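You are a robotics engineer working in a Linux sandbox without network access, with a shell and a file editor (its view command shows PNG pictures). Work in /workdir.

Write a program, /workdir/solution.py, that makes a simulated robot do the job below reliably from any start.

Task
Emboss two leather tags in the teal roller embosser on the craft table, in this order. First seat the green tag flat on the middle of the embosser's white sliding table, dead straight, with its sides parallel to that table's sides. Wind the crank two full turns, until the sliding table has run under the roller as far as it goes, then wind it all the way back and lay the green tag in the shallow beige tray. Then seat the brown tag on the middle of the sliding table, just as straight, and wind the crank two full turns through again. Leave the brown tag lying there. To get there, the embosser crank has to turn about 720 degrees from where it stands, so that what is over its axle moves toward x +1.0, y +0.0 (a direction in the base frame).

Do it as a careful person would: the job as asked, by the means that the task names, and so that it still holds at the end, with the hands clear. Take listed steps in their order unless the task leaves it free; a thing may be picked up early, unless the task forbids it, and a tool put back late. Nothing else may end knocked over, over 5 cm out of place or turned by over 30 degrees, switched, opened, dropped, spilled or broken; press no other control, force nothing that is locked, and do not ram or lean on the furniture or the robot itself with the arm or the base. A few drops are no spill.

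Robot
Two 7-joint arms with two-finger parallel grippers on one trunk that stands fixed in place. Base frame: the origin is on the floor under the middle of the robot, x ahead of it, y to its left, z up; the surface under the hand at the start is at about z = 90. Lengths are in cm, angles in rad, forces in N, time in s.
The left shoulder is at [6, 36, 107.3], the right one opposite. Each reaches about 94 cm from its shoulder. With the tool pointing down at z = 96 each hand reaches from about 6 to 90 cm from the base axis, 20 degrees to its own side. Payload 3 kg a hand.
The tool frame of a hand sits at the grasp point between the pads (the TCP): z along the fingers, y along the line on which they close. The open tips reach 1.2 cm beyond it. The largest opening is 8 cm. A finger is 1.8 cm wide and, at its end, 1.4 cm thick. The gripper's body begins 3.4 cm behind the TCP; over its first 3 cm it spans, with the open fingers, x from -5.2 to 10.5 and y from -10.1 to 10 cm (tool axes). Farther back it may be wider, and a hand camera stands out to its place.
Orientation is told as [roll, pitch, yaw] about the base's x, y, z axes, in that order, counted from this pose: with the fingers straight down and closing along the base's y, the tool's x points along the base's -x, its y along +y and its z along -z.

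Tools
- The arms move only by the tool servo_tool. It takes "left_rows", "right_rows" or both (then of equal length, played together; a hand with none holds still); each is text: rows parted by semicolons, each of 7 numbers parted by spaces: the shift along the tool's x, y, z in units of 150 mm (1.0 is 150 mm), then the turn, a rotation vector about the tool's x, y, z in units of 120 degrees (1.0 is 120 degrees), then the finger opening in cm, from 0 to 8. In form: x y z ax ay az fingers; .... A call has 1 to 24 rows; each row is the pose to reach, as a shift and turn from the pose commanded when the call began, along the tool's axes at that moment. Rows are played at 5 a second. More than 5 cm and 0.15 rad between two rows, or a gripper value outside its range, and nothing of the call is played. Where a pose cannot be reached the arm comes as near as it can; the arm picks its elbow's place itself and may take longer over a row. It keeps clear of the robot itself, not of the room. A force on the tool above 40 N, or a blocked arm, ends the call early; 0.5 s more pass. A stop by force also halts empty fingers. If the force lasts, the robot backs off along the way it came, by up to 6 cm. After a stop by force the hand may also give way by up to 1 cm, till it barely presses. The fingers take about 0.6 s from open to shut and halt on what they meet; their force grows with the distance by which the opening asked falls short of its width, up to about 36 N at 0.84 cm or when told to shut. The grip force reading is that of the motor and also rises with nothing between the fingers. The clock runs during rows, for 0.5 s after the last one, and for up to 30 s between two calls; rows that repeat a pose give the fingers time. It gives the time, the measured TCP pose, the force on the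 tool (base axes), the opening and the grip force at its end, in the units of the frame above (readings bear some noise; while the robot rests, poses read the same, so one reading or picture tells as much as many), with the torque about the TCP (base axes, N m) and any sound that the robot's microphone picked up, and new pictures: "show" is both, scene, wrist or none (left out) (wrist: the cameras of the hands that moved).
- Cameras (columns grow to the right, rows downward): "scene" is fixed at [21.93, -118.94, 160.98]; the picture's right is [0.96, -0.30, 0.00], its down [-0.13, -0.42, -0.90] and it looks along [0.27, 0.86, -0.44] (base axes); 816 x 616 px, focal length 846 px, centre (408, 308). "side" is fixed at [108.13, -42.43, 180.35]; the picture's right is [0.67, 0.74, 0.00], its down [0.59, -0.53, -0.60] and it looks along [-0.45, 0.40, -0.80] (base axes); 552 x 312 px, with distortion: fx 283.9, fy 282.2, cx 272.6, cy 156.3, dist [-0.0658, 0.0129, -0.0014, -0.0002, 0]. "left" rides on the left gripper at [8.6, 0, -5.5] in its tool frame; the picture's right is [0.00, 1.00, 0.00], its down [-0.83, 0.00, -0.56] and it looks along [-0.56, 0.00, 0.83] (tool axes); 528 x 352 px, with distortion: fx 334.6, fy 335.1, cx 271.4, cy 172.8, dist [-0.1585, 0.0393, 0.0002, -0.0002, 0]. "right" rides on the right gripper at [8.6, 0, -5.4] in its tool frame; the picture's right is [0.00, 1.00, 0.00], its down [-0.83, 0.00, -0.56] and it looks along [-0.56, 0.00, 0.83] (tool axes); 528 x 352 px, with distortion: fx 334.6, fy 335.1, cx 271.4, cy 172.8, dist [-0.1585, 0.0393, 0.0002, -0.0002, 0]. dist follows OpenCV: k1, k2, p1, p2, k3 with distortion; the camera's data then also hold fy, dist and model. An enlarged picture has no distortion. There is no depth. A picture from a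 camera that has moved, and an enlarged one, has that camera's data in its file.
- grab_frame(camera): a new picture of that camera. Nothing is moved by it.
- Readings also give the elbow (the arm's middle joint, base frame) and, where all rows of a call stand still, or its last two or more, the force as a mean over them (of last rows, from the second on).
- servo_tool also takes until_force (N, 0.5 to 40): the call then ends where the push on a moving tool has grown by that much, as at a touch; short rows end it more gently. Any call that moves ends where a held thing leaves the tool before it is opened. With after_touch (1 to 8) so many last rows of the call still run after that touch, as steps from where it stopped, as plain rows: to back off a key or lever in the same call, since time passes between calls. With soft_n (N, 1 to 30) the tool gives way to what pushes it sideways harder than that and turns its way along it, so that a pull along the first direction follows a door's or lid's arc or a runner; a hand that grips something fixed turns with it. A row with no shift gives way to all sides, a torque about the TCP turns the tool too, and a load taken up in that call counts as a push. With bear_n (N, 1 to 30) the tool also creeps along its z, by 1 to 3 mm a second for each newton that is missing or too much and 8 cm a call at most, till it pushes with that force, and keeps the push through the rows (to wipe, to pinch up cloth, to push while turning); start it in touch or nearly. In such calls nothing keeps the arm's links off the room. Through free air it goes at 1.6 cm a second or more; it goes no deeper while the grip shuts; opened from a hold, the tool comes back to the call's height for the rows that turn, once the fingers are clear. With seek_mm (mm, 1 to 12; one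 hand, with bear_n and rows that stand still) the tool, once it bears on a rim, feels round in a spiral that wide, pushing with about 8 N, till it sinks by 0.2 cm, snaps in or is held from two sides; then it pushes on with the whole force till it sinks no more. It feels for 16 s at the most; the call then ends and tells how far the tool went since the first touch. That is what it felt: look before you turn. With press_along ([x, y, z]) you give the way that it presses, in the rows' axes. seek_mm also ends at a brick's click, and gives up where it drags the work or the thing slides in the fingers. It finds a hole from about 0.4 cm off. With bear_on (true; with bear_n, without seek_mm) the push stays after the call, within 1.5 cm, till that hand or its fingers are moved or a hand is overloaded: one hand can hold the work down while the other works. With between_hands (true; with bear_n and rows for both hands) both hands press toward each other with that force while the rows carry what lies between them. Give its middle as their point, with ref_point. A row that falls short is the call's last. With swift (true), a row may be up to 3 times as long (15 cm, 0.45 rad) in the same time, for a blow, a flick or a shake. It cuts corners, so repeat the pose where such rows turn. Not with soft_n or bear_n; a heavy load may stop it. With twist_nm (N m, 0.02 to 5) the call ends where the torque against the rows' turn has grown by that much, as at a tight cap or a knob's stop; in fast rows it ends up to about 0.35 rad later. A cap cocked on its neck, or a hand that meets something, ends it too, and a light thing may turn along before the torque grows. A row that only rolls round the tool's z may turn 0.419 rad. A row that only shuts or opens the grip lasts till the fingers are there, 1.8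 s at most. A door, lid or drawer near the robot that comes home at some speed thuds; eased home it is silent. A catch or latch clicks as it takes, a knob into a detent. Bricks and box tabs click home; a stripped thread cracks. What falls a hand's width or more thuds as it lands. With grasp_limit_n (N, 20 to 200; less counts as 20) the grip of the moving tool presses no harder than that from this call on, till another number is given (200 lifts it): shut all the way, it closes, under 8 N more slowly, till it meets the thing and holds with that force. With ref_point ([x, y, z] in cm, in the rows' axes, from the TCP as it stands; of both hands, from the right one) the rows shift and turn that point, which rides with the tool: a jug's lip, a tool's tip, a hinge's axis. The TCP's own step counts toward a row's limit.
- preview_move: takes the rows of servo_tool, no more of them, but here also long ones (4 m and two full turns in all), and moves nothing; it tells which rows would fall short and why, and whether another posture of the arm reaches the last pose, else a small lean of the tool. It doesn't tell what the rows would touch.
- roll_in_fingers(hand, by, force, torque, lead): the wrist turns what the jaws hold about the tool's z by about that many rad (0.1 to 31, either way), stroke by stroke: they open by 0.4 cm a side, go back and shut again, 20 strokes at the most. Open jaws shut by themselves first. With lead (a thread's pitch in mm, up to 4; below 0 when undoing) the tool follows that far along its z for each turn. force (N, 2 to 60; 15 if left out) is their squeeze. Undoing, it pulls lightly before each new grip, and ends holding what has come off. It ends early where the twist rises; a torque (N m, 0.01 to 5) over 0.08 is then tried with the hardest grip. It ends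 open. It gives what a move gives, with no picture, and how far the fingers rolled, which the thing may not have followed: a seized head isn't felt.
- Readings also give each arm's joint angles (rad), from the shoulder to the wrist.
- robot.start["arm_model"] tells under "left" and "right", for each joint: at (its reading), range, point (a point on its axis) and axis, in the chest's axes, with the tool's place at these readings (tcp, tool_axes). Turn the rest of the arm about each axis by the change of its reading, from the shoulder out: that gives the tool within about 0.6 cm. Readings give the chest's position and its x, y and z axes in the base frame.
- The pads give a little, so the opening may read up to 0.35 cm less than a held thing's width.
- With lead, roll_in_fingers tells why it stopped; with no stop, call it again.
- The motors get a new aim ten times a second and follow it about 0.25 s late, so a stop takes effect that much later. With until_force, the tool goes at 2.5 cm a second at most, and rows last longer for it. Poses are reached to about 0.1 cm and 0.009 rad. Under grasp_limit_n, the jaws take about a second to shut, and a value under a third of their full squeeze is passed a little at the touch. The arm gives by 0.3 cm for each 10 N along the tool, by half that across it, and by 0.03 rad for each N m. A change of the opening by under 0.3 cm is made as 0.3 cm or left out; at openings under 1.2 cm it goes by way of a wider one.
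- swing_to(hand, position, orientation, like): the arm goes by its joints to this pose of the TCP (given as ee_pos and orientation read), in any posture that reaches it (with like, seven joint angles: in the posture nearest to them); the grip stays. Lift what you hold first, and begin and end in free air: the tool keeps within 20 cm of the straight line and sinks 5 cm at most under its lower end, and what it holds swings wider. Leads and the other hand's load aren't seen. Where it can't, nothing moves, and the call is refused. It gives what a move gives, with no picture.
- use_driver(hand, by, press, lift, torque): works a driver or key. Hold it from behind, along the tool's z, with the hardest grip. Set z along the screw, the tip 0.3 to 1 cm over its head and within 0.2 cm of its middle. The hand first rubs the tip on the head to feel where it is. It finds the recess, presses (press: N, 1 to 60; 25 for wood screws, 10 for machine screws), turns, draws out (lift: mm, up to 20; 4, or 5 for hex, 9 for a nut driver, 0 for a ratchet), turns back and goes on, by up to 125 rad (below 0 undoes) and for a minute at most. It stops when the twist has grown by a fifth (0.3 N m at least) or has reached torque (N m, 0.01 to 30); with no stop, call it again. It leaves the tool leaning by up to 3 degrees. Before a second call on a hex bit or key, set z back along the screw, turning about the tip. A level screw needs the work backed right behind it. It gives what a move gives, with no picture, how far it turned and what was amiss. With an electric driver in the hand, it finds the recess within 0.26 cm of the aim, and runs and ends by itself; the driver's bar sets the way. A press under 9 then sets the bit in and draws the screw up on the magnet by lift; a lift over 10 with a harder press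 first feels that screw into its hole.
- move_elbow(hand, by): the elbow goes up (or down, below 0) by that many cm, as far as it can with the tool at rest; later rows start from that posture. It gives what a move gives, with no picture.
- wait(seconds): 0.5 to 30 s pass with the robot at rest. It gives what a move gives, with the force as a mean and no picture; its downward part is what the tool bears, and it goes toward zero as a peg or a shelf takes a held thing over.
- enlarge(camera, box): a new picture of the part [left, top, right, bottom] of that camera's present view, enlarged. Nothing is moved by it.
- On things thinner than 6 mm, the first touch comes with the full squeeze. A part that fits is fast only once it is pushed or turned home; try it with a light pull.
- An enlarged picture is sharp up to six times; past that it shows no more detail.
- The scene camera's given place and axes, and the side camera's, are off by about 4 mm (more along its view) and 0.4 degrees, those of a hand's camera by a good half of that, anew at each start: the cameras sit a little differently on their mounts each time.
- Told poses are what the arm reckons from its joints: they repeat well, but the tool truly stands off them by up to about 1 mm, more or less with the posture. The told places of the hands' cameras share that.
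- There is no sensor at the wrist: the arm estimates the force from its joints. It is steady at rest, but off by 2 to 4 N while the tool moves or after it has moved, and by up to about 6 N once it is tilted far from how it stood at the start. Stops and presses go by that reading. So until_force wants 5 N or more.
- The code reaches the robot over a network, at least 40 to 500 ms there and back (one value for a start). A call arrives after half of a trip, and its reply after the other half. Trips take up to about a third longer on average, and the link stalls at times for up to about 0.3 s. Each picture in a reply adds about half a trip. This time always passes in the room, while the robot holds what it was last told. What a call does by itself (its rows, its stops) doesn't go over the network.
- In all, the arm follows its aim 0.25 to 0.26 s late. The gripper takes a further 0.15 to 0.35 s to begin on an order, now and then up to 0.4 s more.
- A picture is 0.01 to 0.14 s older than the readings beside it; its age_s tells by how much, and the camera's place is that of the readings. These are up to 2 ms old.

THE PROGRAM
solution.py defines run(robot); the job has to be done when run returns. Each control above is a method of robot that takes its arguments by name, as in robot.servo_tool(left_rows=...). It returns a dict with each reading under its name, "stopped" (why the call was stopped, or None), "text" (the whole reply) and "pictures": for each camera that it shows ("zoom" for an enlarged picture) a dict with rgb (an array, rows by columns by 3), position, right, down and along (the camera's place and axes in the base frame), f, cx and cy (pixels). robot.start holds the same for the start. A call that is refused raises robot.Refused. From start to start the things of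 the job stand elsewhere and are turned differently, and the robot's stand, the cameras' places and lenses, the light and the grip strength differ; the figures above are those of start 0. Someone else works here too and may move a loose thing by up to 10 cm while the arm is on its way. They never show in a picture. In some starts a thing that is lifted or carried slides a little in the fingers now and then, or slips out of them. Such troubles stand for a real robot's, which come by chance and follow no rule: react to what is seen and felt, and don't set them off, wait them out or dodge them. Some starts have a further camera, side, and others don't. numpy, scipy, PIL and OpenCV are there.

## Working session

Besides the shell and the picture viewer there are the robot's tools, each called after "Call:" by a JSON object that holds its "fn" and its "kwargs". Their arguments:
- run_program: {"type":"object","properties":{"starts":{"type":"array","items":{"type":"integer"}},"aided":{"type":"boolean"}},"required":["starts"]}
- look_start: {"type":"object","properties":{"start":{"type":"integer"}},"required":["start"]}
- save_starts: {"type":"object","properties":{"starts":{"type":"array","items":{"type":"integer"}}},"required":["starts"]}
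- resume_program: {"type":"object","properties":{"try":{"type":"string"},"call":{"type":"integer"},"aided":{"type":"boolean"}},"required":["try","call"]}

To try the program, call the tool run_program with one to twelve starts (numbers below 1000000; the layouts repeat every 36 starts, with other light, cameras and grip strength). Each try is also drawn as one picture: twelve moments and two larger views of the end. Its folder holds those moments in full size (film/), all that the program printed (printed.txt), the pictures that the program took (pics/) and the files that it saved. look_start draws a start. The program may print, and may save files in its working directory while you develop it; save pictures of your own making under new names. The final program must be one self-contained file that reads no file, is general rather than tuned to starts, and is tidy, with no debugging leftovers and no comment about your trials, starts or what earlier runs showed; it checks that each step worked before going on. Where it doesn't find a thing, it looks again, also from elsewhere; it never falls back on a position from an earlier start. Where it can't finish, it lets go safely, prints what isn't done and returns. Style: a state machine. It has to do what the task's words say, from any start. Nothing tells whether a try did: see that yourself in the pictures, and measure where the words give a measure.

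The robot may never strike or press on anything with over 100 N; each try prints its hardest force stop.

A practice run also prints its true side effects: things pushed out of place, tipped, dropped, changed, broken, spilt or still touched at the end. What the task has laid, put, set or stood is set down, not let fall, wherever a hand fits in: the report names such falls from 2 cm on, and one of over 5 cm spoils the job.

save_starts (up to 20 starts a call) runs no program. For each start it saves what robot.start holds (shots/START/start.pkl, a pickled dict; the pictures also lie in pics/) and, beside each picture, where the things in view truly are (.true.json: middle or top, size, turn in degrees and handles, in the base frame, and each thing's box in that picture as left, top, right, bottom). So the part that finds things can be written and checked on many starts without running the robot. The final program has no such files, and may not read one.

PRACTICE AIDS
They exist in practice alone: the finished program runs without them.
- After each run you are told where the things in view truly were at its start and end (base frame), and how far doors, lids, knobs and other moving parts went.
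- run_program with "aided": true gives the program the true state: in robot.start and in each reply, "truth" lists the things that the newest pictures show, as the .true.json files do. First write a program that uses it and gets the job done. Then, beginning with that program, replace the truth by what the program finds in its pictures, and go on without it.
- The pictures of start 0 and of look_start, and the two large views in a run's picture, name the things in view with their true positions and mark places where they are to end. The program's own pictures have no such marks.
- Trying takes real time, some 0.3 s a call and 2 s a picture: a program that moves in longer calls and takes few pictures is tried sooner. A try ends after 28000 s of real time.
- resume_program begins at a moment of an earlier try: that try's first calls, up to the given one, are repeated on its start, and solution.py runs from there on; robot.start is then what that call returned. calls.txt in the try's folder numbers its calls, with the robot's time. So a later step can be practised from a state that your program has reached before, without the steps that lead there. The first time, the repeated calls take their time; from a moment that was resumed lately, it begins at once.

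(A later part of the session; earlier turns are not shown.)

```bash
cd /workdir; ls; wc -l src/*; cat build.sh
```

```text
__pycache__
build.sh
dev
mont.py
pics
runs
shots
solution.py
src
start0
tab.py
v
  132 src/10_geometry.py
  117 src/20_view.py
  173 src/30_find.py
   44 src/35_find2.py
   92 src/37_fit.py
  161 src/40_arm.py
   83 src/50_hand.py
  212 src/60_plan.py
  186 src/70_bench.py
  401 src/80_job.py
 1601 total
#!/bin/bash
# ./build.sh dev [extra.py] | final
cd /workdir
if [ "$1" = dev ]; then cat src/*.py dev/hook.py $2 > solution.py; else cat src/*.py | grep -v '#DEV' > solution.py; fi
python -m py_compile solution.py && wc -l solution.py
```

```bash
cd /workdir; cat src/10_geometry* src/20_view* src/30_find.py
```

```text
"""Emboss two leather tags in the roller embosser.

Lengths are in cm and angles in rad.  A hand pose is (x, y, z, roll, pitch, yaw), as the robot
tells it; the hand's own frame has z up the fingers, y along the jaws and the camera at -x.
The embosser's frame lies on the table under the roller: u along the feed, v to its left.
"""
import itertools
from collections import Counter, namedtuple

import cv2
import numpy as np
from scipy.spatial.transform import Rotation

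# The things of the job
TABLE = 90.0
TAG = np.array([9.0, 6.0, 0.4])
BEVEL, LEAN = 0.03, 0.1
TRAY = np.array([26.0, 20.0, 4.0])
TRAY_SHEET, TRAY_FLOOR = 0.3, 0.4
BED, PLATE = 4.0, 5.0
PLATE_REAR, PLATE_FRONT, PLATE_SIDE = -17.4, 4.0, 7.5
SEAT = -11.5
TRAVEL, FULL_WIND = 16.0, 4 * np.pi
AXLE, CRANK_ARM, HANDLE_RADIUS = 11.0, 6.5, 1.1
HANDLE_ROOT, HANDLE_END = -13.2, -20.3

# The robot
TOOL_DOWN = np.diag([-1.0, 1.0, -1.0])
OPEN = 8.0
TIP, FINGER_HALF = 1.2, 0.9
LENS = np.array([-8.6, 0.0, 5.5])
UP = np.array([0.0, 0.0, 1.0])


# ---------------------------------------------------------------- geometry

def wrap(angle, period=2 * np.pi):
    return (angle + period / 2) % period - period / 2


def unit(vectors):
    return vectors / np.maximum(np.linalg.norm(vectors, axis=-1, keepdims=True), 1e-9)


def heading(yaw):
    return np.array([np.cos(yaw), np.sin(yaw), 0.0])


def grid(*axes):
    return np.array(list(itertools.product(*axes)), float)


def span(low, high, step):
    return np.linspace(low, high, max(int(np.ceil(abs(high - low) / step)), 1) + 1)


def ramp(value, zero, one):
    return np.clip((value - zero) / (one - zero), 0, 1)


def hand_axes(poses):
    return Rotation.from_euler("xyz", np.asarray(poses)[..., 3:]).as_matrix()


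def hand_frame(pose):
    return Frame(pose[:3], pose[5], pose[3], pose[4])


def raised(pose, by):
    return pose + np.array([0, 0, by, 0, 0, 0.0])


class Frame:
    """Where a thing stands: its origin and its axes in the base frame."""

    def __init__(self, origin, yaw, roll=0.0, pitch=0.0):
        self.origin = np.array(origin, float)
        self.yaw, self.roll, self.pitch = yaw, roll, pitch
        self.axes = Rotation.from_euler("xyz", [roll, pitch, yaw]).as_matrix()

    def world(self, points):
        return np.asarray(points, float) @ self.axes.T + self.origin

    def local(self, points):
        return (np.asarray(points, float) - self.origin) @ self.axes

    def moved(self, dx=0.0, dy=0.0, dyaw=0.0, dz=0.0, droll=0.0, dpitch=0.0):
        return Frame(self.origin + [dx, dy, dz], self.yaw + dyaw, self.roll + droll, self.pitch + dpitch)

    @property
    def tilt(self):
        return float(np.arccos(min(self.axes[2, 2], 1.0)))

    def outer(self, frame):
        """A frame that is given within this one, in the base frame."""
        return frame_of(self.world(frame.origin), self.axes @ frame.axes)

    def inner(self, frame):
        """A frame that is given in the base frame, within this one."""
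        return frame_of(self.local(frame.origin), self.axes.T @ frame.axes)


def frame_of(origin, axes):
    roll, pitch, yaw = Rotation.from_matrix(axes).as_euler("xyz")
    return Frame(origin, yaw, roll, pitch)


class Box:
    """A block in a frame, given by its ranges along the frame's three axes."""

    def __init__(self, frame, *ranges):
        self.frame = frame
        self.low, self.high = np.array(ranges, float).T

    def corners(self):
        return self.frame.world(grid(*zip(self.low, self.high)))

    def distance(self, points):
        """Signed distance of points from the block: below zero inside."""
        local = self.frame.local(points)
        beyond = np.maximum(self.low - local, local - self.high)
        return np.linalg.norm(np.maximum(beyond, 0), axis=-1) + np.minimum(beyond.max(-1), 0)

    def hides(self, eye, points):
        """Which points lie behind the block, as seen from the eye."""
        start = self.frame.local(eye)
        ray = self.frame.local(points) - start
        ray = np.where(np.abs(ray) < 1e-9, 1e-9, ray)
        one, two = (self.low - start) / ray, (self.high - start) / ray
        enter, leave = np.minimum(one, two).max(-1), np.maximum(one, two).min(-1)
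        return (enter < leave) & (leave > 0) & (enter < 1)


# ---------------------------------------------------------------- pictures

class View:
    """One picture with its camera and the colour channels that the finders use."""

    def __init__(self, picture, blockers=(), shift=(0.0, 0.0, 0.0)):
        self.eye = np.array(picture["position"], float) + shift
        self.axes = np.array([picture[name] for name in ("right", "down", "along")], float)
        self.focal = np.array([picture["f"], picture.get("fy", picture["f"])])
        self.centre = np.array([picture["cx"], picture["cy"]]) - 0.5
        self.dist = np.array(picture.get("dist", np.zeros(5)), float)
        self.blockers = list(blockers)
        rgb = np.asarray(picture["rgb"], np.float32)
        self.size = np.array(rgb.shape[1::-1])
        self.red, self.green, self.blue = cv2.split(cv2.GaussianBlur(rgb, (0, 0), 0.7))
        self.light = (self.red + self.green + self.blue) / 3
        self.warm = np.log((self.red + 4) / (self.green + 4))
        self.cool = np.log((self.blue + 4) / (self.green + 4))

    def project(self, points):
        """Pixels of points, and which of them fall inside the picture."""
        seen = (np.asarray(points, float) - self.eye) @ self.axes.T
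        x, y = np.moveaxis(seen[..., :2] / np.maximum(seen[..., 2:], 0.1), -1, 0)
        k1, k2, p1, p2, k3 = self.dist
        r2 = x * x + y * y
        gain = 1 + r2 * (k1 + r2 * (k2 + r2 * k3))
        bent = np.stack([x * gain + 2 * p1 * x * y + p2 * (r2 + 2 * x * x),
                         y * gain + 2 * p2 * x * y + p1 * (r2 + 2 * y * y)], -1)
        pixels = np.clip(bent * self.focal + self.centre, -1e4, 1e4)
        inside = (seen[..., 2] > 1) & (r2 < 2.5) & np.all((pixels >= 1) & (pixels <= self.size - 2), -1)
        return pixels, inside

    def visible(self, points, boxes=()):
        shown = self.project(points)[1]
        for box in [*self.blockers, *boxes]:
            shown[shown] = ~box.hides(self.eye, points[shown])
        return shown

    def on_plane(self, pixels, z):
        """Where the rays through pixels meet the level plane at height z."""
        matrix = np.array([[self.focal[0], 0, self.centre[0]], [0, self.focal[1], self.centre[1]], [0, 0, 1]])
        flat = cv2.undistortPoints(np.asarray(pixels, float).reshape(-1, 1, 2), matrix, self.dist)[:, 0]
        rays = np.c_[flat, np.ones(len(flat))] @ self.axes
        return self.eye + rays * ((z - self.eye[2]) / np.minimum(rays[:, 2:], -1e-3))


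def sample(channel, pixels):
    return cv2.remap(channel, pixels.astype(np.float32), None, cv2.INTER_LINEAR, borderMode=cv2.BORDER_REPLICATE)


# An outline: points on a thing's edges, the edges' directions, and the way from dark to bright.
Outline = namedtuple("Outline", "points along bright")
Fit = namedtuple("Fit", "change support scatter count")


def outline(segments, step):
    parts = []
    for start, end, bright in segments:
        start, end = np.array(start, float), np.array(end, float)
        length = np.linalg.norm(end - start)
        points = start + span(0, 1, step / length)[:, None] * (end - start)
        parts.append([points, *(np.tile(row, (len(points), 1)) for row in ((end - start) / length, bright))])
    return Outline(*(np.vstack(column).astype(float) for column in zip(*parts)))


def edge_normals(view, frame, edges):
    """Pixels of an outline's points, and the picture directions across it from dark to bright."""
    pixels, ahead, bright = (view.project(frame.world(edges.points + 0.05 * step))[0]
                             for step in (0, edges.along, edges.bright))
    normals = unit(ahead - pixels)[:, ::-1] * [1, -1]
    return pixels, normals * np.where(np.sum(normals * (bright - pixels), 1) < 0, -1, 1)[:, None]


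def trace_edges(channel, pixels, normals, reach):
    """The steepest rise of the channel across each edge point: its pixel and its steepness."""
    offsets = np.arange(-reach - 1, reach + 1.01, 0.5)
    profile = sample(channel, pixels[:, None] + normals[:, None] * offsets[:, None])
    slope, offsets = profile[:, 2:] - profile[:, :-2], offsets[1:-1]
    peak = np.argmax((slope * np.exp(-0.5 * (offsets / reach) ** 2))[:, 1:-1], 1) + 1
    before, top, after = (slope[np.arange(len(peak)), peak + k] for k in (-1, 0, 1))
    fine = np.clip(0.5 * (after - before) / np.maximum(2 * top - before - after, 1e-6), -1, 1)
    return pixels + normals * (offsets[peak] + 0.5 * fine)[:, None], top


def fit_edges(view, channel, edges, place, unknowns, reaches, boxes=()):
    """Fits an outline to a picture.  place(change) gives the outline's frame.

    The fit tells the change, the share of the visible outline that lies on an edge of the
    picture, the scatter about it in pixels and the number of visible points."""
    change = np.zeros(unknowns)
    for reach in reaches:
        frame = place(change)
        shown = view.visible(frame.world(edges.points), boxes)
        if shown.sum() < 12:
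            return Fit(change, 0.0, np.inf, int(shown.sum()))
        part = Outline(*(column[shown] for column in edges))
        pixels, normals = edge_normals(view, frame, part)
        targets, steepness = trace_edges(channel, pixels, normals, reach)

        def misses(trial):
            return np.sum((view.project(place(trial).world(part.points))[0] - targets) * normals, 1)

        miss = misses(change)
        slopes = np.stack([(misses(change + 1e-4 * axis) - miss) / 1e-4 for axis in np.eye(unknowns)], 1)
        trust = np.clip((steepness - 1.5) / 4, 0, 1)
        step = np.zeros(unknowns)
        for scale in (reach, reach / 2, reach / 4, reach / 4):
            weights = trust / (1 + ((miss + slopes @ step) / scale) ** 2)
            normal = slopes.T @ (slopes * weights[:, None])
            step = -np.linalg.solve(normal + 5 * np.eye(unknowns), slopes.T @ (weights * miss))
        change = change + step
    miss = misses(change)
    allowed = np.maximum(1.3, 0.07 * view.focal[0] / np.linalg.norm(frame.world(part.points) - view.eye, axis=1))
    good = (np.abs(miss) < allowed) & (trust > 0.4)
    return Fit(change, float(good.mean()), float(np.sqrt(np.mean(np.minimum(miss ** 2, 4)))), len(miss))


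# ---------------------------------------------------------------- the things as blocks

def embosser_blocks(frame, travel=0.0):
    return [Box(frame, (-19.7, 17), (-8.5, 8.5), (0, BED)),
            Box(frame, (PLATE_REAR + travel, PLATE_FRONT + travel), (-PLATE_SIDE, PLATE_SIDE), (BED, PLATE)),
            *embosser_bridge(frame), *bolt_plates(frame, (-13.2, 11), 8.5)]


def embosser_bridge(frame):
    return [Box(frame, (-4, 4), (8, 11), (0, 15.2)), Box(frame, (-4, 4), (-11, -8), (0, 15.2)),
            Box(frame, (-2.7, 2.7), (-9.5, 9.5), (PLATE + 0.4, 16.6))]


def handle_place(angle):
    return np.stack([CRANK_ARM * np.sin(angle), np.zeros_like(angle), AXLE + CRANK_ARM * np.cos(angle)], -1)


def crank_blocks(frame, angle):
    """The crank's arm and its handle."""
    crank = Frame(frame.world([0, 0, AXLE]), frame.yaw, pitch=angle)
    thick = (-HANDLE_RADIUS, HANDLE_RADIUS)
    return [Box(crank, (-1.5, 1.5), (HANDLE_ROOT - 0.25, -11), (-1.5, CRANK_ARM + 1.3)),
            Box(crank, thick, (HANDLE_END, HANDLE_ROOT), CRANK_ARM + np.array(thick))]


def press_blocks(frame):
    return [Box(frame, (-19.6, 14.3), (-10.6, 10.6), (0, 3)), Box(frame, (7, 13.5), (-3.5, 3.5), (0, 29.3)),
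            Box(frame, (-9, 13.5), (-3.5, 3.5), (21.5, 29.3)), Box(frame, (-9.7, -2.3), (-3.7, 3.7), (0, 34)),
            Box(frame, (-10.5, 5), (-14.5, -2.5), (23, 49)), *bolt_plates(frame, (-13.5, 8), 10.6)]


def bolt_plates(frame, places, beyond):
    return [Box(frame, (u - 1.2, u + 1.2), sorted(side * np.array([beyond, beyond + 2.2])), (0, 0.6))
            for u in places for side in (1, -1)]


def tray_block(frame):
    return Box(frame, (-TRAY[0] / 2, TRAY[0] / 2), (-TRAY[1] / 2, TRAY[1] / 2), (0, TRAY[2]))


def tray_walls(frame):
    x, y = TRAY[:2] / 2
    return [wall for side in (1, -1) for wall in (
        Box(frame, sorted(side * np.array([x - TRAY_SHEET, x])), (-y, y), (0, TRAY[2])),
        Box(frame, (-x, x), sorted(side * np.array([y - TRAY_SHEET, y])), (0, TRAY[2])))]


def tag_block(frame):
    return Box(frame, (-TAG[0] / 2, TAG[0] / 2), (-TAG[1] / 2, TAG[1] / 2), (0, TAG[2]))


def finger_blocks(frame, gap):
    return [Box(frame, (-1.2, 1.2), sorted([side * (gap / 2 - 0.1), side * (gap / 2 + wide)]), heights)
            for side in (1, -1) for wide, heights in ((1.6, (-1.1, 0.6)), (3.0, (0.4, 5.0)))]


# ---------------------------------------------------------------- finding things

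def is_teal(view):
    return ramp(view.warm, -0.06, -0.16) * ramp(view.green, 45, 70) * ramp(view.cool, -0.3, -0.2)


def is_white(view):
    return ramp(np.abs(view.warm), 0.15, 0.09) * ramp(view.cool, -0.12, -0.06) * ramp(view.light, 90, 130)


def is_red(view):
    return ramp(view.warm, 0.5, 0.62) * ramp(view.cool, -0.4, -0.25)


def is_beige(view):
    return (ramp(view.warm, -0.08, -0.02) * ramp(view.warm, 0.32, 0.24)
            * ramp(view.cool, -0.02, -0.07) * ramp(view.cool, -0.6, -0.45) * ramp(view.light, 40, 70))


def is_green(view):
    return ramp(view.warm, -0.05, -0.13) * ramp(view.cool, 0.15, 0.06) * ramp(view.light, 165, 140)


def is_brown(view):
    return ramp(view.warm, 0.2, 0.28) * ramp(view.warm, 0.68, 0.58) * ramp(view.warm + view.cool, -0.15, -0.05)


TAG_COLOURS = {"green": is_green, "brown": is_brown}

# A thing's looks from above, in layers: colour, height, weight and patches (u from, to, v from, to).
EMBOSSER_LOOKS = [(is_teal, BED, 1.0, [(5, 16.5, -8, 8), (-19.5, -17.7, -8, 8)]),
                  (is_teal, 10.0, 0.7, [(-3.5, 3.5, 8.3, 10.7), (-3.5, 3.5, -10.7, -8.3)]),
                  (is_teal, 0.0, -0.5, [(-19, -6, 11, 14), (-19, -6, -14, -11), (-25, -22, -8, 8), (19, 22, -8, 8)]),
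                  (is_white, PLATE, 1.0, [(-17, -4, -7.2, 7.2)]),
                  (is_white, 16.0, 0.3, [(-2.3, 2.3, -9, 9)])]
PRESS_LOOKS = [(is_red, 3.0, 1.0, [(-19.5, 13.5, 5.5, 10.5), (-19.5, 13.5, -10.5, -5.5), (-19.5, -12, -6, 6)]),
               (is_red, 12.0, 0.4, [(7.5, 13, -3, 3)]),
               (is_red, 26.0, 0.6, [(-8.5, 13, -3, 3)]),
               (is_red, 0.0, -1.0, [(-20, 14, 13, 16), (-20, 14, -16, -13), (-25, -22, -11, 11), (16, 19, -11, 11)])]


def plan_grid(centre, radius, step, height):
    ticks = np.arange(-round(radius / step), round(radius / step) + 1) * step
    x, y = np.meshgrid(centre[0] + ticks, centre[1] + ticks)
    return np.dstack([x, y, np.full_like(x, TABLE + height)])


def patch_kernel(patches, yaw, step):
    local = Frame((0, 0, 0), yaw).local(plan_grid((0, 0), np.abs(patches).max() * 1.3 + step, step, 0))
    u, v = local[..., 0], local[..., 1]
    kernel = sum(ramp(np.minimum(np.minimum(u - a, b - u), np.minimum(v - c, d - v)), -step / 2, step / 2)
                 for a, b, c, d in patches)
    return (kernel / kernel.sum()).astype(np.float32)


def best_place(score_at, places, yaws):
    """The frame that scores highest, and its score; score_at(yaw) scores all places of a grid."""
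    best = (-np.inf, None)
    for yaw in yaws:
        scores = score_at(yaw)
        index = np.unravel_index(np.argmax(scores), scores.shape)
        if scores[index] > best[0]:
            best = (float(scores[index]), Frame([*places[index][:2], TABLE], yaw))
    return best[1], best[0]


def match_looks(views, looks, centre, radius, step, yaws, boxes=()):
    """Where a thing's coloured layers agree best with all the views, and how well (1: one view in full)."""
    maps = []
    for colour, height, weight, patches in looks:
        places = plan_grid(centre, radius, step, height)
        votes = sum((sample(colour(view), view.project(places)[0]) - 0.3) * view.visible(places, boxes)
                    for view in views)
        maps.append((weight * votes.astype(np.float32), patches))
    full = sum(0.7 * weight if weight > 0 else -0.3 * weight for _, _, weight, _ in looks)
    return best_place(lambda yaw: sum(cv2.filter2D(votes, -1, patch_kernel(patches, yaw, step),
                                                   borderType=cv2.BORDER_CONSTANT)
                                      for votes, patches in maps) / full, places, yaws)


def find_embosser(views):
    frame, _ = match_looks(views, EMBOSSER_LOOKS, (55, 0), 115, 2.0, np.radians(np.arange(-180, 180, 7.5)))
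    frame, score = match_looks(views, EMBOSSER_LOOKS, frame.origin, 34, 0.7,
                               frame.yaw + np.radians(np.arange(-9, 10, 1.5)))
    return frame if score >= 0.7 else None


def find_press(views, embosser):
    """The red press, which is bolted to the table facing the same way as the embosser; or None."""
    frame, score = match_looks(views, PRESS_LOOKS, embosser.origin, 72, 0.8, [embosser.yaw])
    return frame if score >= 0.4 else None


def pad_outline():
    """The black pads of the open fingers, as the hand's camera sees them."""
    tip, back, half, outer = -0.87, 0.52, 0.97, OPEN / 2 + 0.887
    return outline([segment for s in (1, -1) for segment in (
        ((-half, s * (outer - 0.55), tip), (-half, s * (outer - 0.1), tip), (0, 0, -1)),
        ((-half, s * outer, back - 0.15), (-half, s * outer, tip + 0.15), (0, s, 0)),
        ((0.1 - half, s * outer, back), (half - 0.1, s * outer, back), (0, s, 0)),
        ((half, s * (outer - 0.55), back), (half, s * (outer - 0.1), back), (1, 0, 0)))], 0.08)


def camera_offset(view, pose):
    """How far a hand's camera sits off its told place (hand frame), from where it sees the open pads."""
    edges, frame = pad_outline(), hand_frame(pose)
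    normals = 2.5 * edge_normals(view, frame, edges)[1][::2]
    shifts = grid(*[span(-0.9, 0.9, 0.12)] * 3)
    pixels = view.project(frame.world(edges.points[::2] - shifts[:, None]))[0]
    light = np.log(view.light + 10)
    contrast = np.clip(sample(light, pixels + normals) - sample(light, pixels - normals), -0.4, 0.4)
    rough = shifts[contrast.mean(1).argmax()]
    fit = fit_edges(view, view.light, edges, lambda change: hand_frame([*frame.world(-rough - change), *pose[3:]]),
                    3, (3, 2, 2))
    return rough + fit.change if fit.support > 0.6 else None
```

```bash
cd /workdir; cat src/35* src/37* src/40* src/50*
```

```text
def match_tray(views, boxes, centre, radius, step, yaws):
    """Where the tray's rim agrees best with the edges between beige and beige, and how well."""
    places = plan_grid(centre, radius, step, TRAY[2])
    slopes, cover, floor = [], 0, 0
    for view in views:
        pixels, shown = view.project(places)[0], view.visible(places, boxes)
        beige = sample(is_beige(view), pixels)
        light = cv2.GaussianBlur(np.log(sample(view.light, pixels) + 10), (0, 0), 0.7)
        use = cv2.erode((shown & (beige > 0.4)).astype(np.float32), np.ones((5, 5)))
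        slopes.append(np.dstack(np.gradient(light, step)[::-1]) * use[..., None])
        cover = cover + shown
        floor = floor + shown * (1 - beige + ramp(np.linalg.norm(slopes[-1], axis=2), 0.05, 0.2))
    share = 1 / np.sqrt(np.maximum(cover, 1))
    x, y = TRAY[:2] / 2 - TRAY_SHEET / 2

    def mean_over(values, patch, yaw):
        return cv2.filter2D((values * share).astype(np.float32), -1, patch_kernel([patch], yaw, step),
                            borderType=cv2.BORDER_CONSTANT)

    def score_at(yaw):
        parts = [(np.abs(slope @ heading(yaw)[:2]), np.abs(slope @ heading(yaw + np.pi / 2)[:2])) for slope in slopes]
        ends = sum(ramp(one - two, 0.02, 0.2) for one, two in parts)
        sides = sum(ramp(two - one, 0.02, 0.2) for one, two in parts)
        rims = np.array([mean_over(ends, (s * x - 0.25, s * x + 0.25, 1 - y, y - 1), yaw) for s in (1, -1)]
                        + [mean_over(sides, (1 - x, x - 1, s * y - 0.25, s * y + 0.25), yaw) for s in (1, -1)])
        return np.mean(np.sqrt(np.maximum(rims, 0)), 0) ** 2 - 0.5 * mean_over(floor, (4 - x, x - 4, 4 - y, y - 4), yaw)

    return best_place(score_at, places, yaws)


def find_tray(views, boxes, centre, radius):
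    frame, _ = match_tray(views, boxes, centre, radius, 0.4, np.radians(np.arange(0, 180, 3)))
    frame, score = match_tray(views, boxes, frame.origin, 19, 0.2, frame.yaw + np.radians(np.arange(-4, 4.1, 1)))
    return frame, score



def find_clutter(view, centre, boxes):
    """Points of the table round a centre where the view shows something other than bare wood."""
    places = plan_grid(centre, 36, 0.5, 0.5)
    shown = cv2.erode(view.visible(places, boxes).astype(np.uint8), np.ones((5, 5))) > 0
    warm, cool = (sample(channel, view.project(places)[0])[shown] for channel in (view.warm, view.cool))
    return places[shown][np.hypot(warm - np.median(warm), cool - np.median(cool)) > 0.13]

def silhouette(box, eye, bright, step):
    """The long edges that bound a block as seen from the eye; bright is 1 where its surroundings are brighter."""
    eye, limits, segments = box.frame.local(eye), np.array([box.low, box.high]), []
    for along, across in ((0, 1), (1, 0)):
        for side, level in itertools.product((0, 1), repeat=2):
            outward = np.zeros(3)
            outward[[across, 2]] = 2 * side - 1, 2 * level - 1
            ends = np.zeros((2, 3))
            ends[:, along] = limits[:, along] + [0.5, -0.5]
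            ends[:, across], ends[:, 2] = limits[side, across], limits[level, 2]
            facing = (eye - ends[0]) * outward > 0
            if facing[across] != facing[2]:
                segments.append((*(ends - level * BEVEL * outward), bright * outward))
    return outline(segments, step)


def fit_plate(view, rough, boxes=()):
    """The embosser's frame from the edges of its white table, which has to stand at its rear stop."""
    plate = Box(rough, (PLATE_REAR, -4), (-PLATE_SIDE, PLATE_SIDE), (BED, PLATE))
    edges = silhouette(plate, view.eye, -1, 0.2)
    edges = Outline(*(column[edges.points[:, 0] < -4.2] for column in edges))
    if rough.local(view.eye)[0] > PLATE_REAR:
        edges.points[edges.points[:, 0] < PLATE_REAR + 0.1, 2] += 0.3
    fit = fit_edges(view, 300 * np.minimum(view.warm, 0.05), edges, lambda change: rough.moved(*change), 3,
                    (14, 8, 4, 3, 3), [*embosser_bridge(rough), *boxes])
    return rough.moved(*fit.change), fit


def fit_press(view, rough):
    """The press's frame from the edges of its red base."""
    base, *above = press_blocks(rough)
    fit = fit_edges(view, 150 * np.clip(view.warm, 0.25, 0.7), silhouette(base, view.eye, -1, 0.4),
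                    lambda change: rough.moved(*change), 2, (20, 10, 5, 3), above)
    return rough.moved(*fit.change), fit


def fit_tag(view, rough, unknowns, reaches, boxes=()):
    """A tag's frame from its outline: lying flat (3 unknowns), at any height (4) or in any attitude (6)."""
    frame = rough
    for stage in (reaches, (2, 2)):
        start = frame
        fit = fit_edges(view, view.light, silhouette(tag_block(start), view.eye, 1, 0.15),
                        lambda change: start.moved(*change), unknowns, stage, boxes)
        frame = start.moved(*fit.change)
    return frame, fit


def fit_lying_tag(view, rough, boxes):
    """A tag's frame, flat or leaning on something; None if neither fits the picture."""
    frame, fit = fit_tag(view, rough, 3, (10, 5, 3), boxes)
    print("   tag", rough.origin[2], np.round(fit[1:], 2), end="")  #DEV
    least = max(fit.support + 0.1, 0.7)
    for turn, roll in itertools.product((0, np.pi / 2), (0, 0.7, -0.7)) if fit.support < 0.9 else ():
        leaning, other = fit_tag(view, rough.moved(dyaw=turn, dz=1.5, droll=roll), 6, (20, 15, 10, 5, 3))
        if other.support > least and leaning.tilt > LEAN and -0.7 < tag_block(leaning).corners()[:, 2].min() - TABLE < 6:
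            frame, fit, least = leaning, other, other.support
            print(" lean", np.round(fit[1:], 2), frame.origin.round(1), np.degrees([frame.roll, frame.pitch]).round(), end="")  #DEV
    return frame if fit.support > 0.7 and fit.count > 70 else None


def fit_held_tag(view, expected):
    """The frame of a tag in the fingers, which may have slid or swung in them; or None."""
    for unknowns, least in ((4, 0.7), (6, 0.6)):
        frame, fit = fit_tag(view, expected, unknowns, (30, 15, 8, 4))
        print("   in hand", np.round(fit[1:], 2), expected.local(frame.origin).round(2), np.degrees([frame.roll, frame.pitch, frame.yaw - expected.yaw]).round(2), end="")  #DEV
        if fit.support > least:
            return frame
    return None


def match_tag(views, colour, level, boxes, centre, radius, step):
    x, y = TAG[:2] / 2
    looks = [(TAG_COLOURS[colour], level + TAG[2], 1.0, [(0.2 - x, x - 0.2, 0.2 - y, y - 0.2)]),
             (TAG_COLOURS[colour], level + TAG[2], -1.0,
              [patch for s in (1, -1) for patch in ((*sorted([s * (x + 0.4), s * (x + 1.6)]), -y - 1, y + 1),
                                                    (-x, x, *sorted([s * (y + 0.4), s * (y + 1.6)])))])]
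    frame, score = match_looks(views, looks, centre, radius, step, np.radians(np.arange(0, 180, 5)), boxes)
    return frame.moved(dz=level), score


def plate_travel(view, embosser):
    """How far the white table has run, from where it covers the teal bed."""
    places = grid(span(-19, 16.5, 0.25), (-6.5, -5.5, -4.5), [PLATE])
    points = embosser.world(places)
    shown = view.visible(points, embosser_bridge(embosser))
    bare = sample(is_teal(view), view.project(points)[0][None])[0]
    travels = span(0, TRAVEL, 0.1)[:, None]
    covered = (places[:, 0] > PLATE_REAR + travels) & (places[:, 0] < PLATE_FRONT + travels)
    errors = np.sum(np.abs(1 - covered - bare) * shown, 1)
    return float(travels[errors < errors.min() + 1].mean())


# ---------------------------------------------------------------- the arm's reach and its room

SIDES = {"left": 1, "right": -1}
SHOULDER = np.array([6.0, 36.0, 107.3])
UPPER_ARM, FOREARM, FOREARM_SLANT = 32.66, 39.28, 0.212
NECK, WRIST_OFFSET = 20.7, 8.8
LONGEST, SHORTEST = 70.3, 27.0
TWIST = (-3.5, 1.98)

# A hand's way through the air: its poses from corner to corner, and the room that it has at each.
Way = namedtuple("Way", "cost fault corners poses free")


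def dot(a, b):
    return np.sum(a * b, -1, keepdims=True)


def shoulder_of(side):
    return SHOULDER * [1, side, 1]


def azimuth(side, places):
    offset = np.asarray(places)[..., :2] - shoulder_of(side)[:2]
    return np.arctan2(offset[..., 1], offset[..., 0])


def within_twist(side, poses):
    """The same poses with the yaw that the last joint can reach without passing its stop."""
    poses = np.array(poses, float)
    middle = azimuth(side, poses) + side * np.mean(TWIST)
    poses[..., 5] = middle + wrap(poses[..., 5] - middle)
    return poses


def arm_shape(side, poses):
    """Wrist, forearm direction and elbow of the arm with its elbow up, and the reach to spare in cm."""
    axes, shoulder = hand_axes(poses), shoulder_of(side)
    up = axes[..., 2]
    neck = poses[..., :3] + NECK * up
    forearm = unit((neck - shoulder) * [1, 1, 0])
    for _ in range(3):
        out = unit(forearm - dot(forearm, up) * up)
        wrist = neck - WRIST_OFFSET * out
        length = np.linalg.norm(wrist - shoulder, axis=-1, keepdims=True)
        chord = (wrist - shoulder) / length
        over = unit(UP - chord[..., 2:] * chord)
        bend = np.arccos(np.clip((FOREARM ** 2 + length ** 2 - UPPER_ARM ** 2) / (2 * FOREARM * length), -1, 1))
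        forearm = np.cos(bend + FOREARM_SLANT) * chord - np.sin(bend + FOREARM_SLANT) * over
    elbow = wrist - FOREARM * (np.cos(bend) * chord - np.sin(bend) * over)
    twist = np.arctan2(dot(np.cross(out, axes[..., 0]), up), dot(out, axes[..., 0]))[..., 0]
    nominal = poses[..., 5] - azimuth(side, poses)
    twist = side * (nominal + wrap(twist - nominal))
    flex = np.arccos(np.clip(-dot(forearm, up)[..., 0], -1, 1))
    spare = np.min([LONGEST - length[..., 0], length[..., 0] - SHORTEST, 20 * (flex - 0.3),
                    20 * (twist - TWIST[0]), 20 * (TWIST[1] - twist)], 0)
    return wrist, forearm, elbow, spare


def spare_reach(side, poses):
    return arm_shape(side, np.asarray(poses, float))[3]


def packed(radius, *ranges):
    """Balls (x, y, z, radius) that fill a block."""
    return grid(*(span(low + radius, high - radius, 1.4 * radius) if high - low > 2 * radius else [(low + high) / 2]
                  for low, high in ranges), [radius])


HAND_BODY = np.vstack([packed(1.2, (-10.5, 5.2), (-10.1, 10.1), (3.4, 5.8)),
                       packed(2.6, (-10.5, 5.2), (-10.1, 10.1), (5.4, 10.6)),
                       [[0, -6, 13.2, 3.0], [0, 6, 13.2, 3.0], [0, 0, 12.5, 4.6], [0, 0, 16.5, 4.6], [0, 0, NECK, 5.0]]])


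def hand_balls(gap):
    fingers = [[0, side * (gap / 2 + out), z, radius] for side in (1, -1)
               for out, z, radius in ((0.7, -0.35, 0.85), (0.9, 0.7, 0.95), (1.7, 2.0, 1.15))]
    return np.vstack([fingers, HAND_BODY])


def arm_balls(side, poses, balls):
    """Centres of the hand's balls and the arm's at each pose, and their radii."""
    wrist, forearm, elbow, _ = arm_shape(side, poses)
    inward = side * unit(np.cross(wrist - shoulder_of(side), UP))
    links = [(wrist, 5.2), (wrist + 4 * inward, 5.2), (wrist + 8 * inward, 4.8), (elbow, 8.0)]
    links += [(wrist - back * forearm + aside * inward, 5.6) for back, aside in ((8, 7), (16, 4), (24, 0), (32, 0))]
    centres = np.einsum("nij,bj->nbi", hand_axes(poses), balls[:, :3]) + poses[:, None, :3]
    return (np.concatenate([centres, np.stack([centre for centre, _ in links], 1)], 1),
            np.r_[balls[:, 3], [radius for _, radius in links]])


def room(side, poses, balls, boxes):
    """The least distance of the hand and arm from the blocks, at each pose."""
    centres, radii = arm_balls(side, np.atleast_2d(poses), balls)
    return np.min([(box.distance(centres) - radii).min(1) for box in boxes], 0)


def stretch(start, end):
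    """The size of a move: its length, or its turn counted at 25 cm a radian."""
    move = np.asarray(end) - start
    return np.maximum(np.linalg.norm(move[..., :3], axis=-1), 25 * np.linalg.norm(move[..., 3:], axis=-1))


def line(start, end, step):
    """The poses after start up to end, at most step apart."""
    return start + span(0, 1, step / max(stretch(start, end), 1e-6))[1:, None] * (end - start)


def pulled_in(side, pose, height, by):
    via = pose - by * np.r_[heading(azimuth(side, pose)), 0, 0, 0]
    via[2] = max(pose[2], height)
    return via


def route(side, start, goal, balls, boxes, comfort, laden=False):
    """Rows that take a hand to the goal clear of the blocks, and low if it is laden; or None."""
    ends = np.array([start, goal])
    lowest, straight = ends[:, 2].min(), np.linspace(start[:2], goal[:2], 30)
    least_room = min(0.6, room(side, ends, balls, boxes).min() - 0.1)
    least_reach = min(0.0, spare_reach(side, ends).min()) - 0.3

    def tried(corners):
        legs = (line(a, b, 1.5) for a, b in zip(corners, corners[1:]) if stretch(a, b) > 1e-3)
        poses = np.vstack([start, *legs, goal])
        free = room(side, poses, balls, boxes)
        fault = np.sum(np.maximum(least_room - free, 0) + np.maximum(least_reach - spare_reach(side, poses), 0))
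        steps = np.linalg.norm(np.diff(poses, axis=0, prepend=[start]) * [1, 1, 1, 12, 12, 12], axis=1)
        astray = np.linalg.norm(poses[:, None, :2] - straight, axis=2).min(1)
        toll = 1 + 3 * np.maximum(comfort - free, 0) ** 2 + laden * (0.25 * (poses[:, 2] - lowest) + (astray / 14) ** 2)
        return Way(steps @ toll + 100 * fault + 50 * (fault > 0), fault, corners, poses, free)

    best = tried(np.linspace(start, goal, 6))
    for height in lowest + np.array([2.5, 5, 8, 12, 17, 23, 30, 40]):
        for first, second in ((0, 0), (0, 10), (10, 0), (10, 10), (22, 22)):
            over = np.linspace(pulled_in(side, start, height, first), pulled_in(side, goal, height, second), 4)
            corners = np.vstack([start, over, goal])
            if np.linalg.norm(np.diff(corners[:, :3], axis=0), axis=1).sum() < best.cost:
                best = min(best, tried(corners), key=lambda way: way.cost)
    dice = np.random.default_rng(0)
    for attempt in range(1500):
        if not best.fault and attempt >= 400 * laden:
            break
        corners, (first, last) = best.corners.copy(), sorted(dice.integers(1, 5, 2))
        corners[first:last + 1] += dice.choice([1, 3, 7]) * dice.normal(size=6) * [1, 1, 1, 0, 0.012, 0.03]
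        corners[:, 2] = np.maximum(corners[:, 2], lowest)
        best = min(best, tried(corners), key=lambda way: way.cost)
    return None if best.fault else paced(best.poses, best.free)


def paced(poses, free):
    """Rows along a path that start and stop gently, and slow down at its corners and near things."""
    steps = np.diff(poses, axis=0)
    along = np.r_[0, np.cumsum(np.maximum(stretch(0, steps), 1e-6))]
    pace = np.clip(0.6 * free, 0.6, 3.0)
    pace[1:-1][dot(unit(steps[:-1]), unit(steps[1:]))[:, 0] < 0.8] = 0.6
    pace[[0, -1]] = 0.6
    marks = [0.0]
    while marks[-1] < along[-1]:
        marks.append(min(marks[-1] + np.sqrt(pace ** 2 + 1.2 * np.abs(along - marks[-1])).min(), along[-1]))
    return np.stack([np.interp(marks[1:], along, column) for column in poses.T], 1)


# ---------------------------------------------------------------- a hand

class Stuck(Exception):
    """A step could not be carried out as planned."""


class Slipped(Stuck):
    """The thing that a hand carried has left its fingers."""


class Hand:
    """One arm: moves through poses and takes pictures.  held is a gripped tag's frame within the hand's."""

    def __init__(self, robot, name):
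        self.robot, self.name, self.side = robot, name, SIDES[name]
        self.reading = robot.start
        self.asked_gap = OPEN
        self.camera_offset = np.zeros(3)
        self.held = None

    @property
    def pose(self):
        return within_twist(self.side, [*self.reading[f"{self.name}_ee_pos"], *self.reading[f"{self.name}_orientation"]])

    @property
    def gap(self):
        return self.reading[f"{self.name}_finger_gap"]

    @property
    def force(self):  #DEV
        return np.array(self.reading[f"{self.name}_force"])  #DEV

    @property  #DEV
    def spans_tag(self):
        return abs(self.gap - TAG[1]) < 0.5

    @property
    def laden(self):
        return self.held is not None

    @property
    def balls(self):
        edge = self.held.world(footprint(TAG, 0.2)) if self.laden else np.zeros((0, 3))
        return np.vstack([hand_balls(self.gap), np.c_[edge, np.full(len(edge), 0.2)]])

    def follow(self, poses, gap=None, **limits):
        """Plays the poses as rows.  False if the move was stopped."""
        self.asked_gap = self.asked_gap if gap is None else gap
        for part in np.array_split(poses, -(-len(poses) // 24)):
            here = self.pose
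            axes = hand_axes(here) @ TOOL_DOWN
            shifts = (part[:, :3] - here[:3]) @ axes / 15
            turns = Rotation.from_matrix(axes.T @ hand_axes(part) @ TOOL_DOWN).as_rotvec() / np.radians(120)
            rows = "; ".join(" ".join(f"{value:.5f}" for value in (*shift, *turn, self.asked_gap))
                             for shift, turn in zip(shifts, turns))
            self.reading = self.robot.servo_tool(**{f"{self.name}_rows": rows}, **limits)
            if self.laden and ("left the tool" in (self.reading["stopped"] or "") or not self.spans_tag):
                raise Slipped("the tag is no longer in the fingers")
            if self.reading["stopped"]:
                return False
            if stretch(self.pose, within_twist(self.side, part[-1])) > 1.5:
                raise Stuck(f"the {self.name} hand fell short of its pose")
        return True

    def move(self, pose, step, gap=None, **limits):
        """Goes straight to a pose near by.  False if the move was stopped."""
        return self.follow(line(self.pose, within_twist(self.side, pose), step), gap, **limits)

    def grip(self, gap, **limits):
        self.follow(np.tile(self.pose, (4, 1)), gap, **limits)

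    def view(self, picture=None):
        if picture is None:
            picture = self.robot.grab_frame(camera=self.name)["pictures"][self.name]
        frame = hand_frame(self.pose)
        return View(picture, finger_blocks(frame, self.gap), frame.axes @ self.camera_offset)

    def calibrate(self, picture):
        offset = camera_offset(View(picture), self.pose)
        if offset is not None:
            self.camera_offset = offset
```

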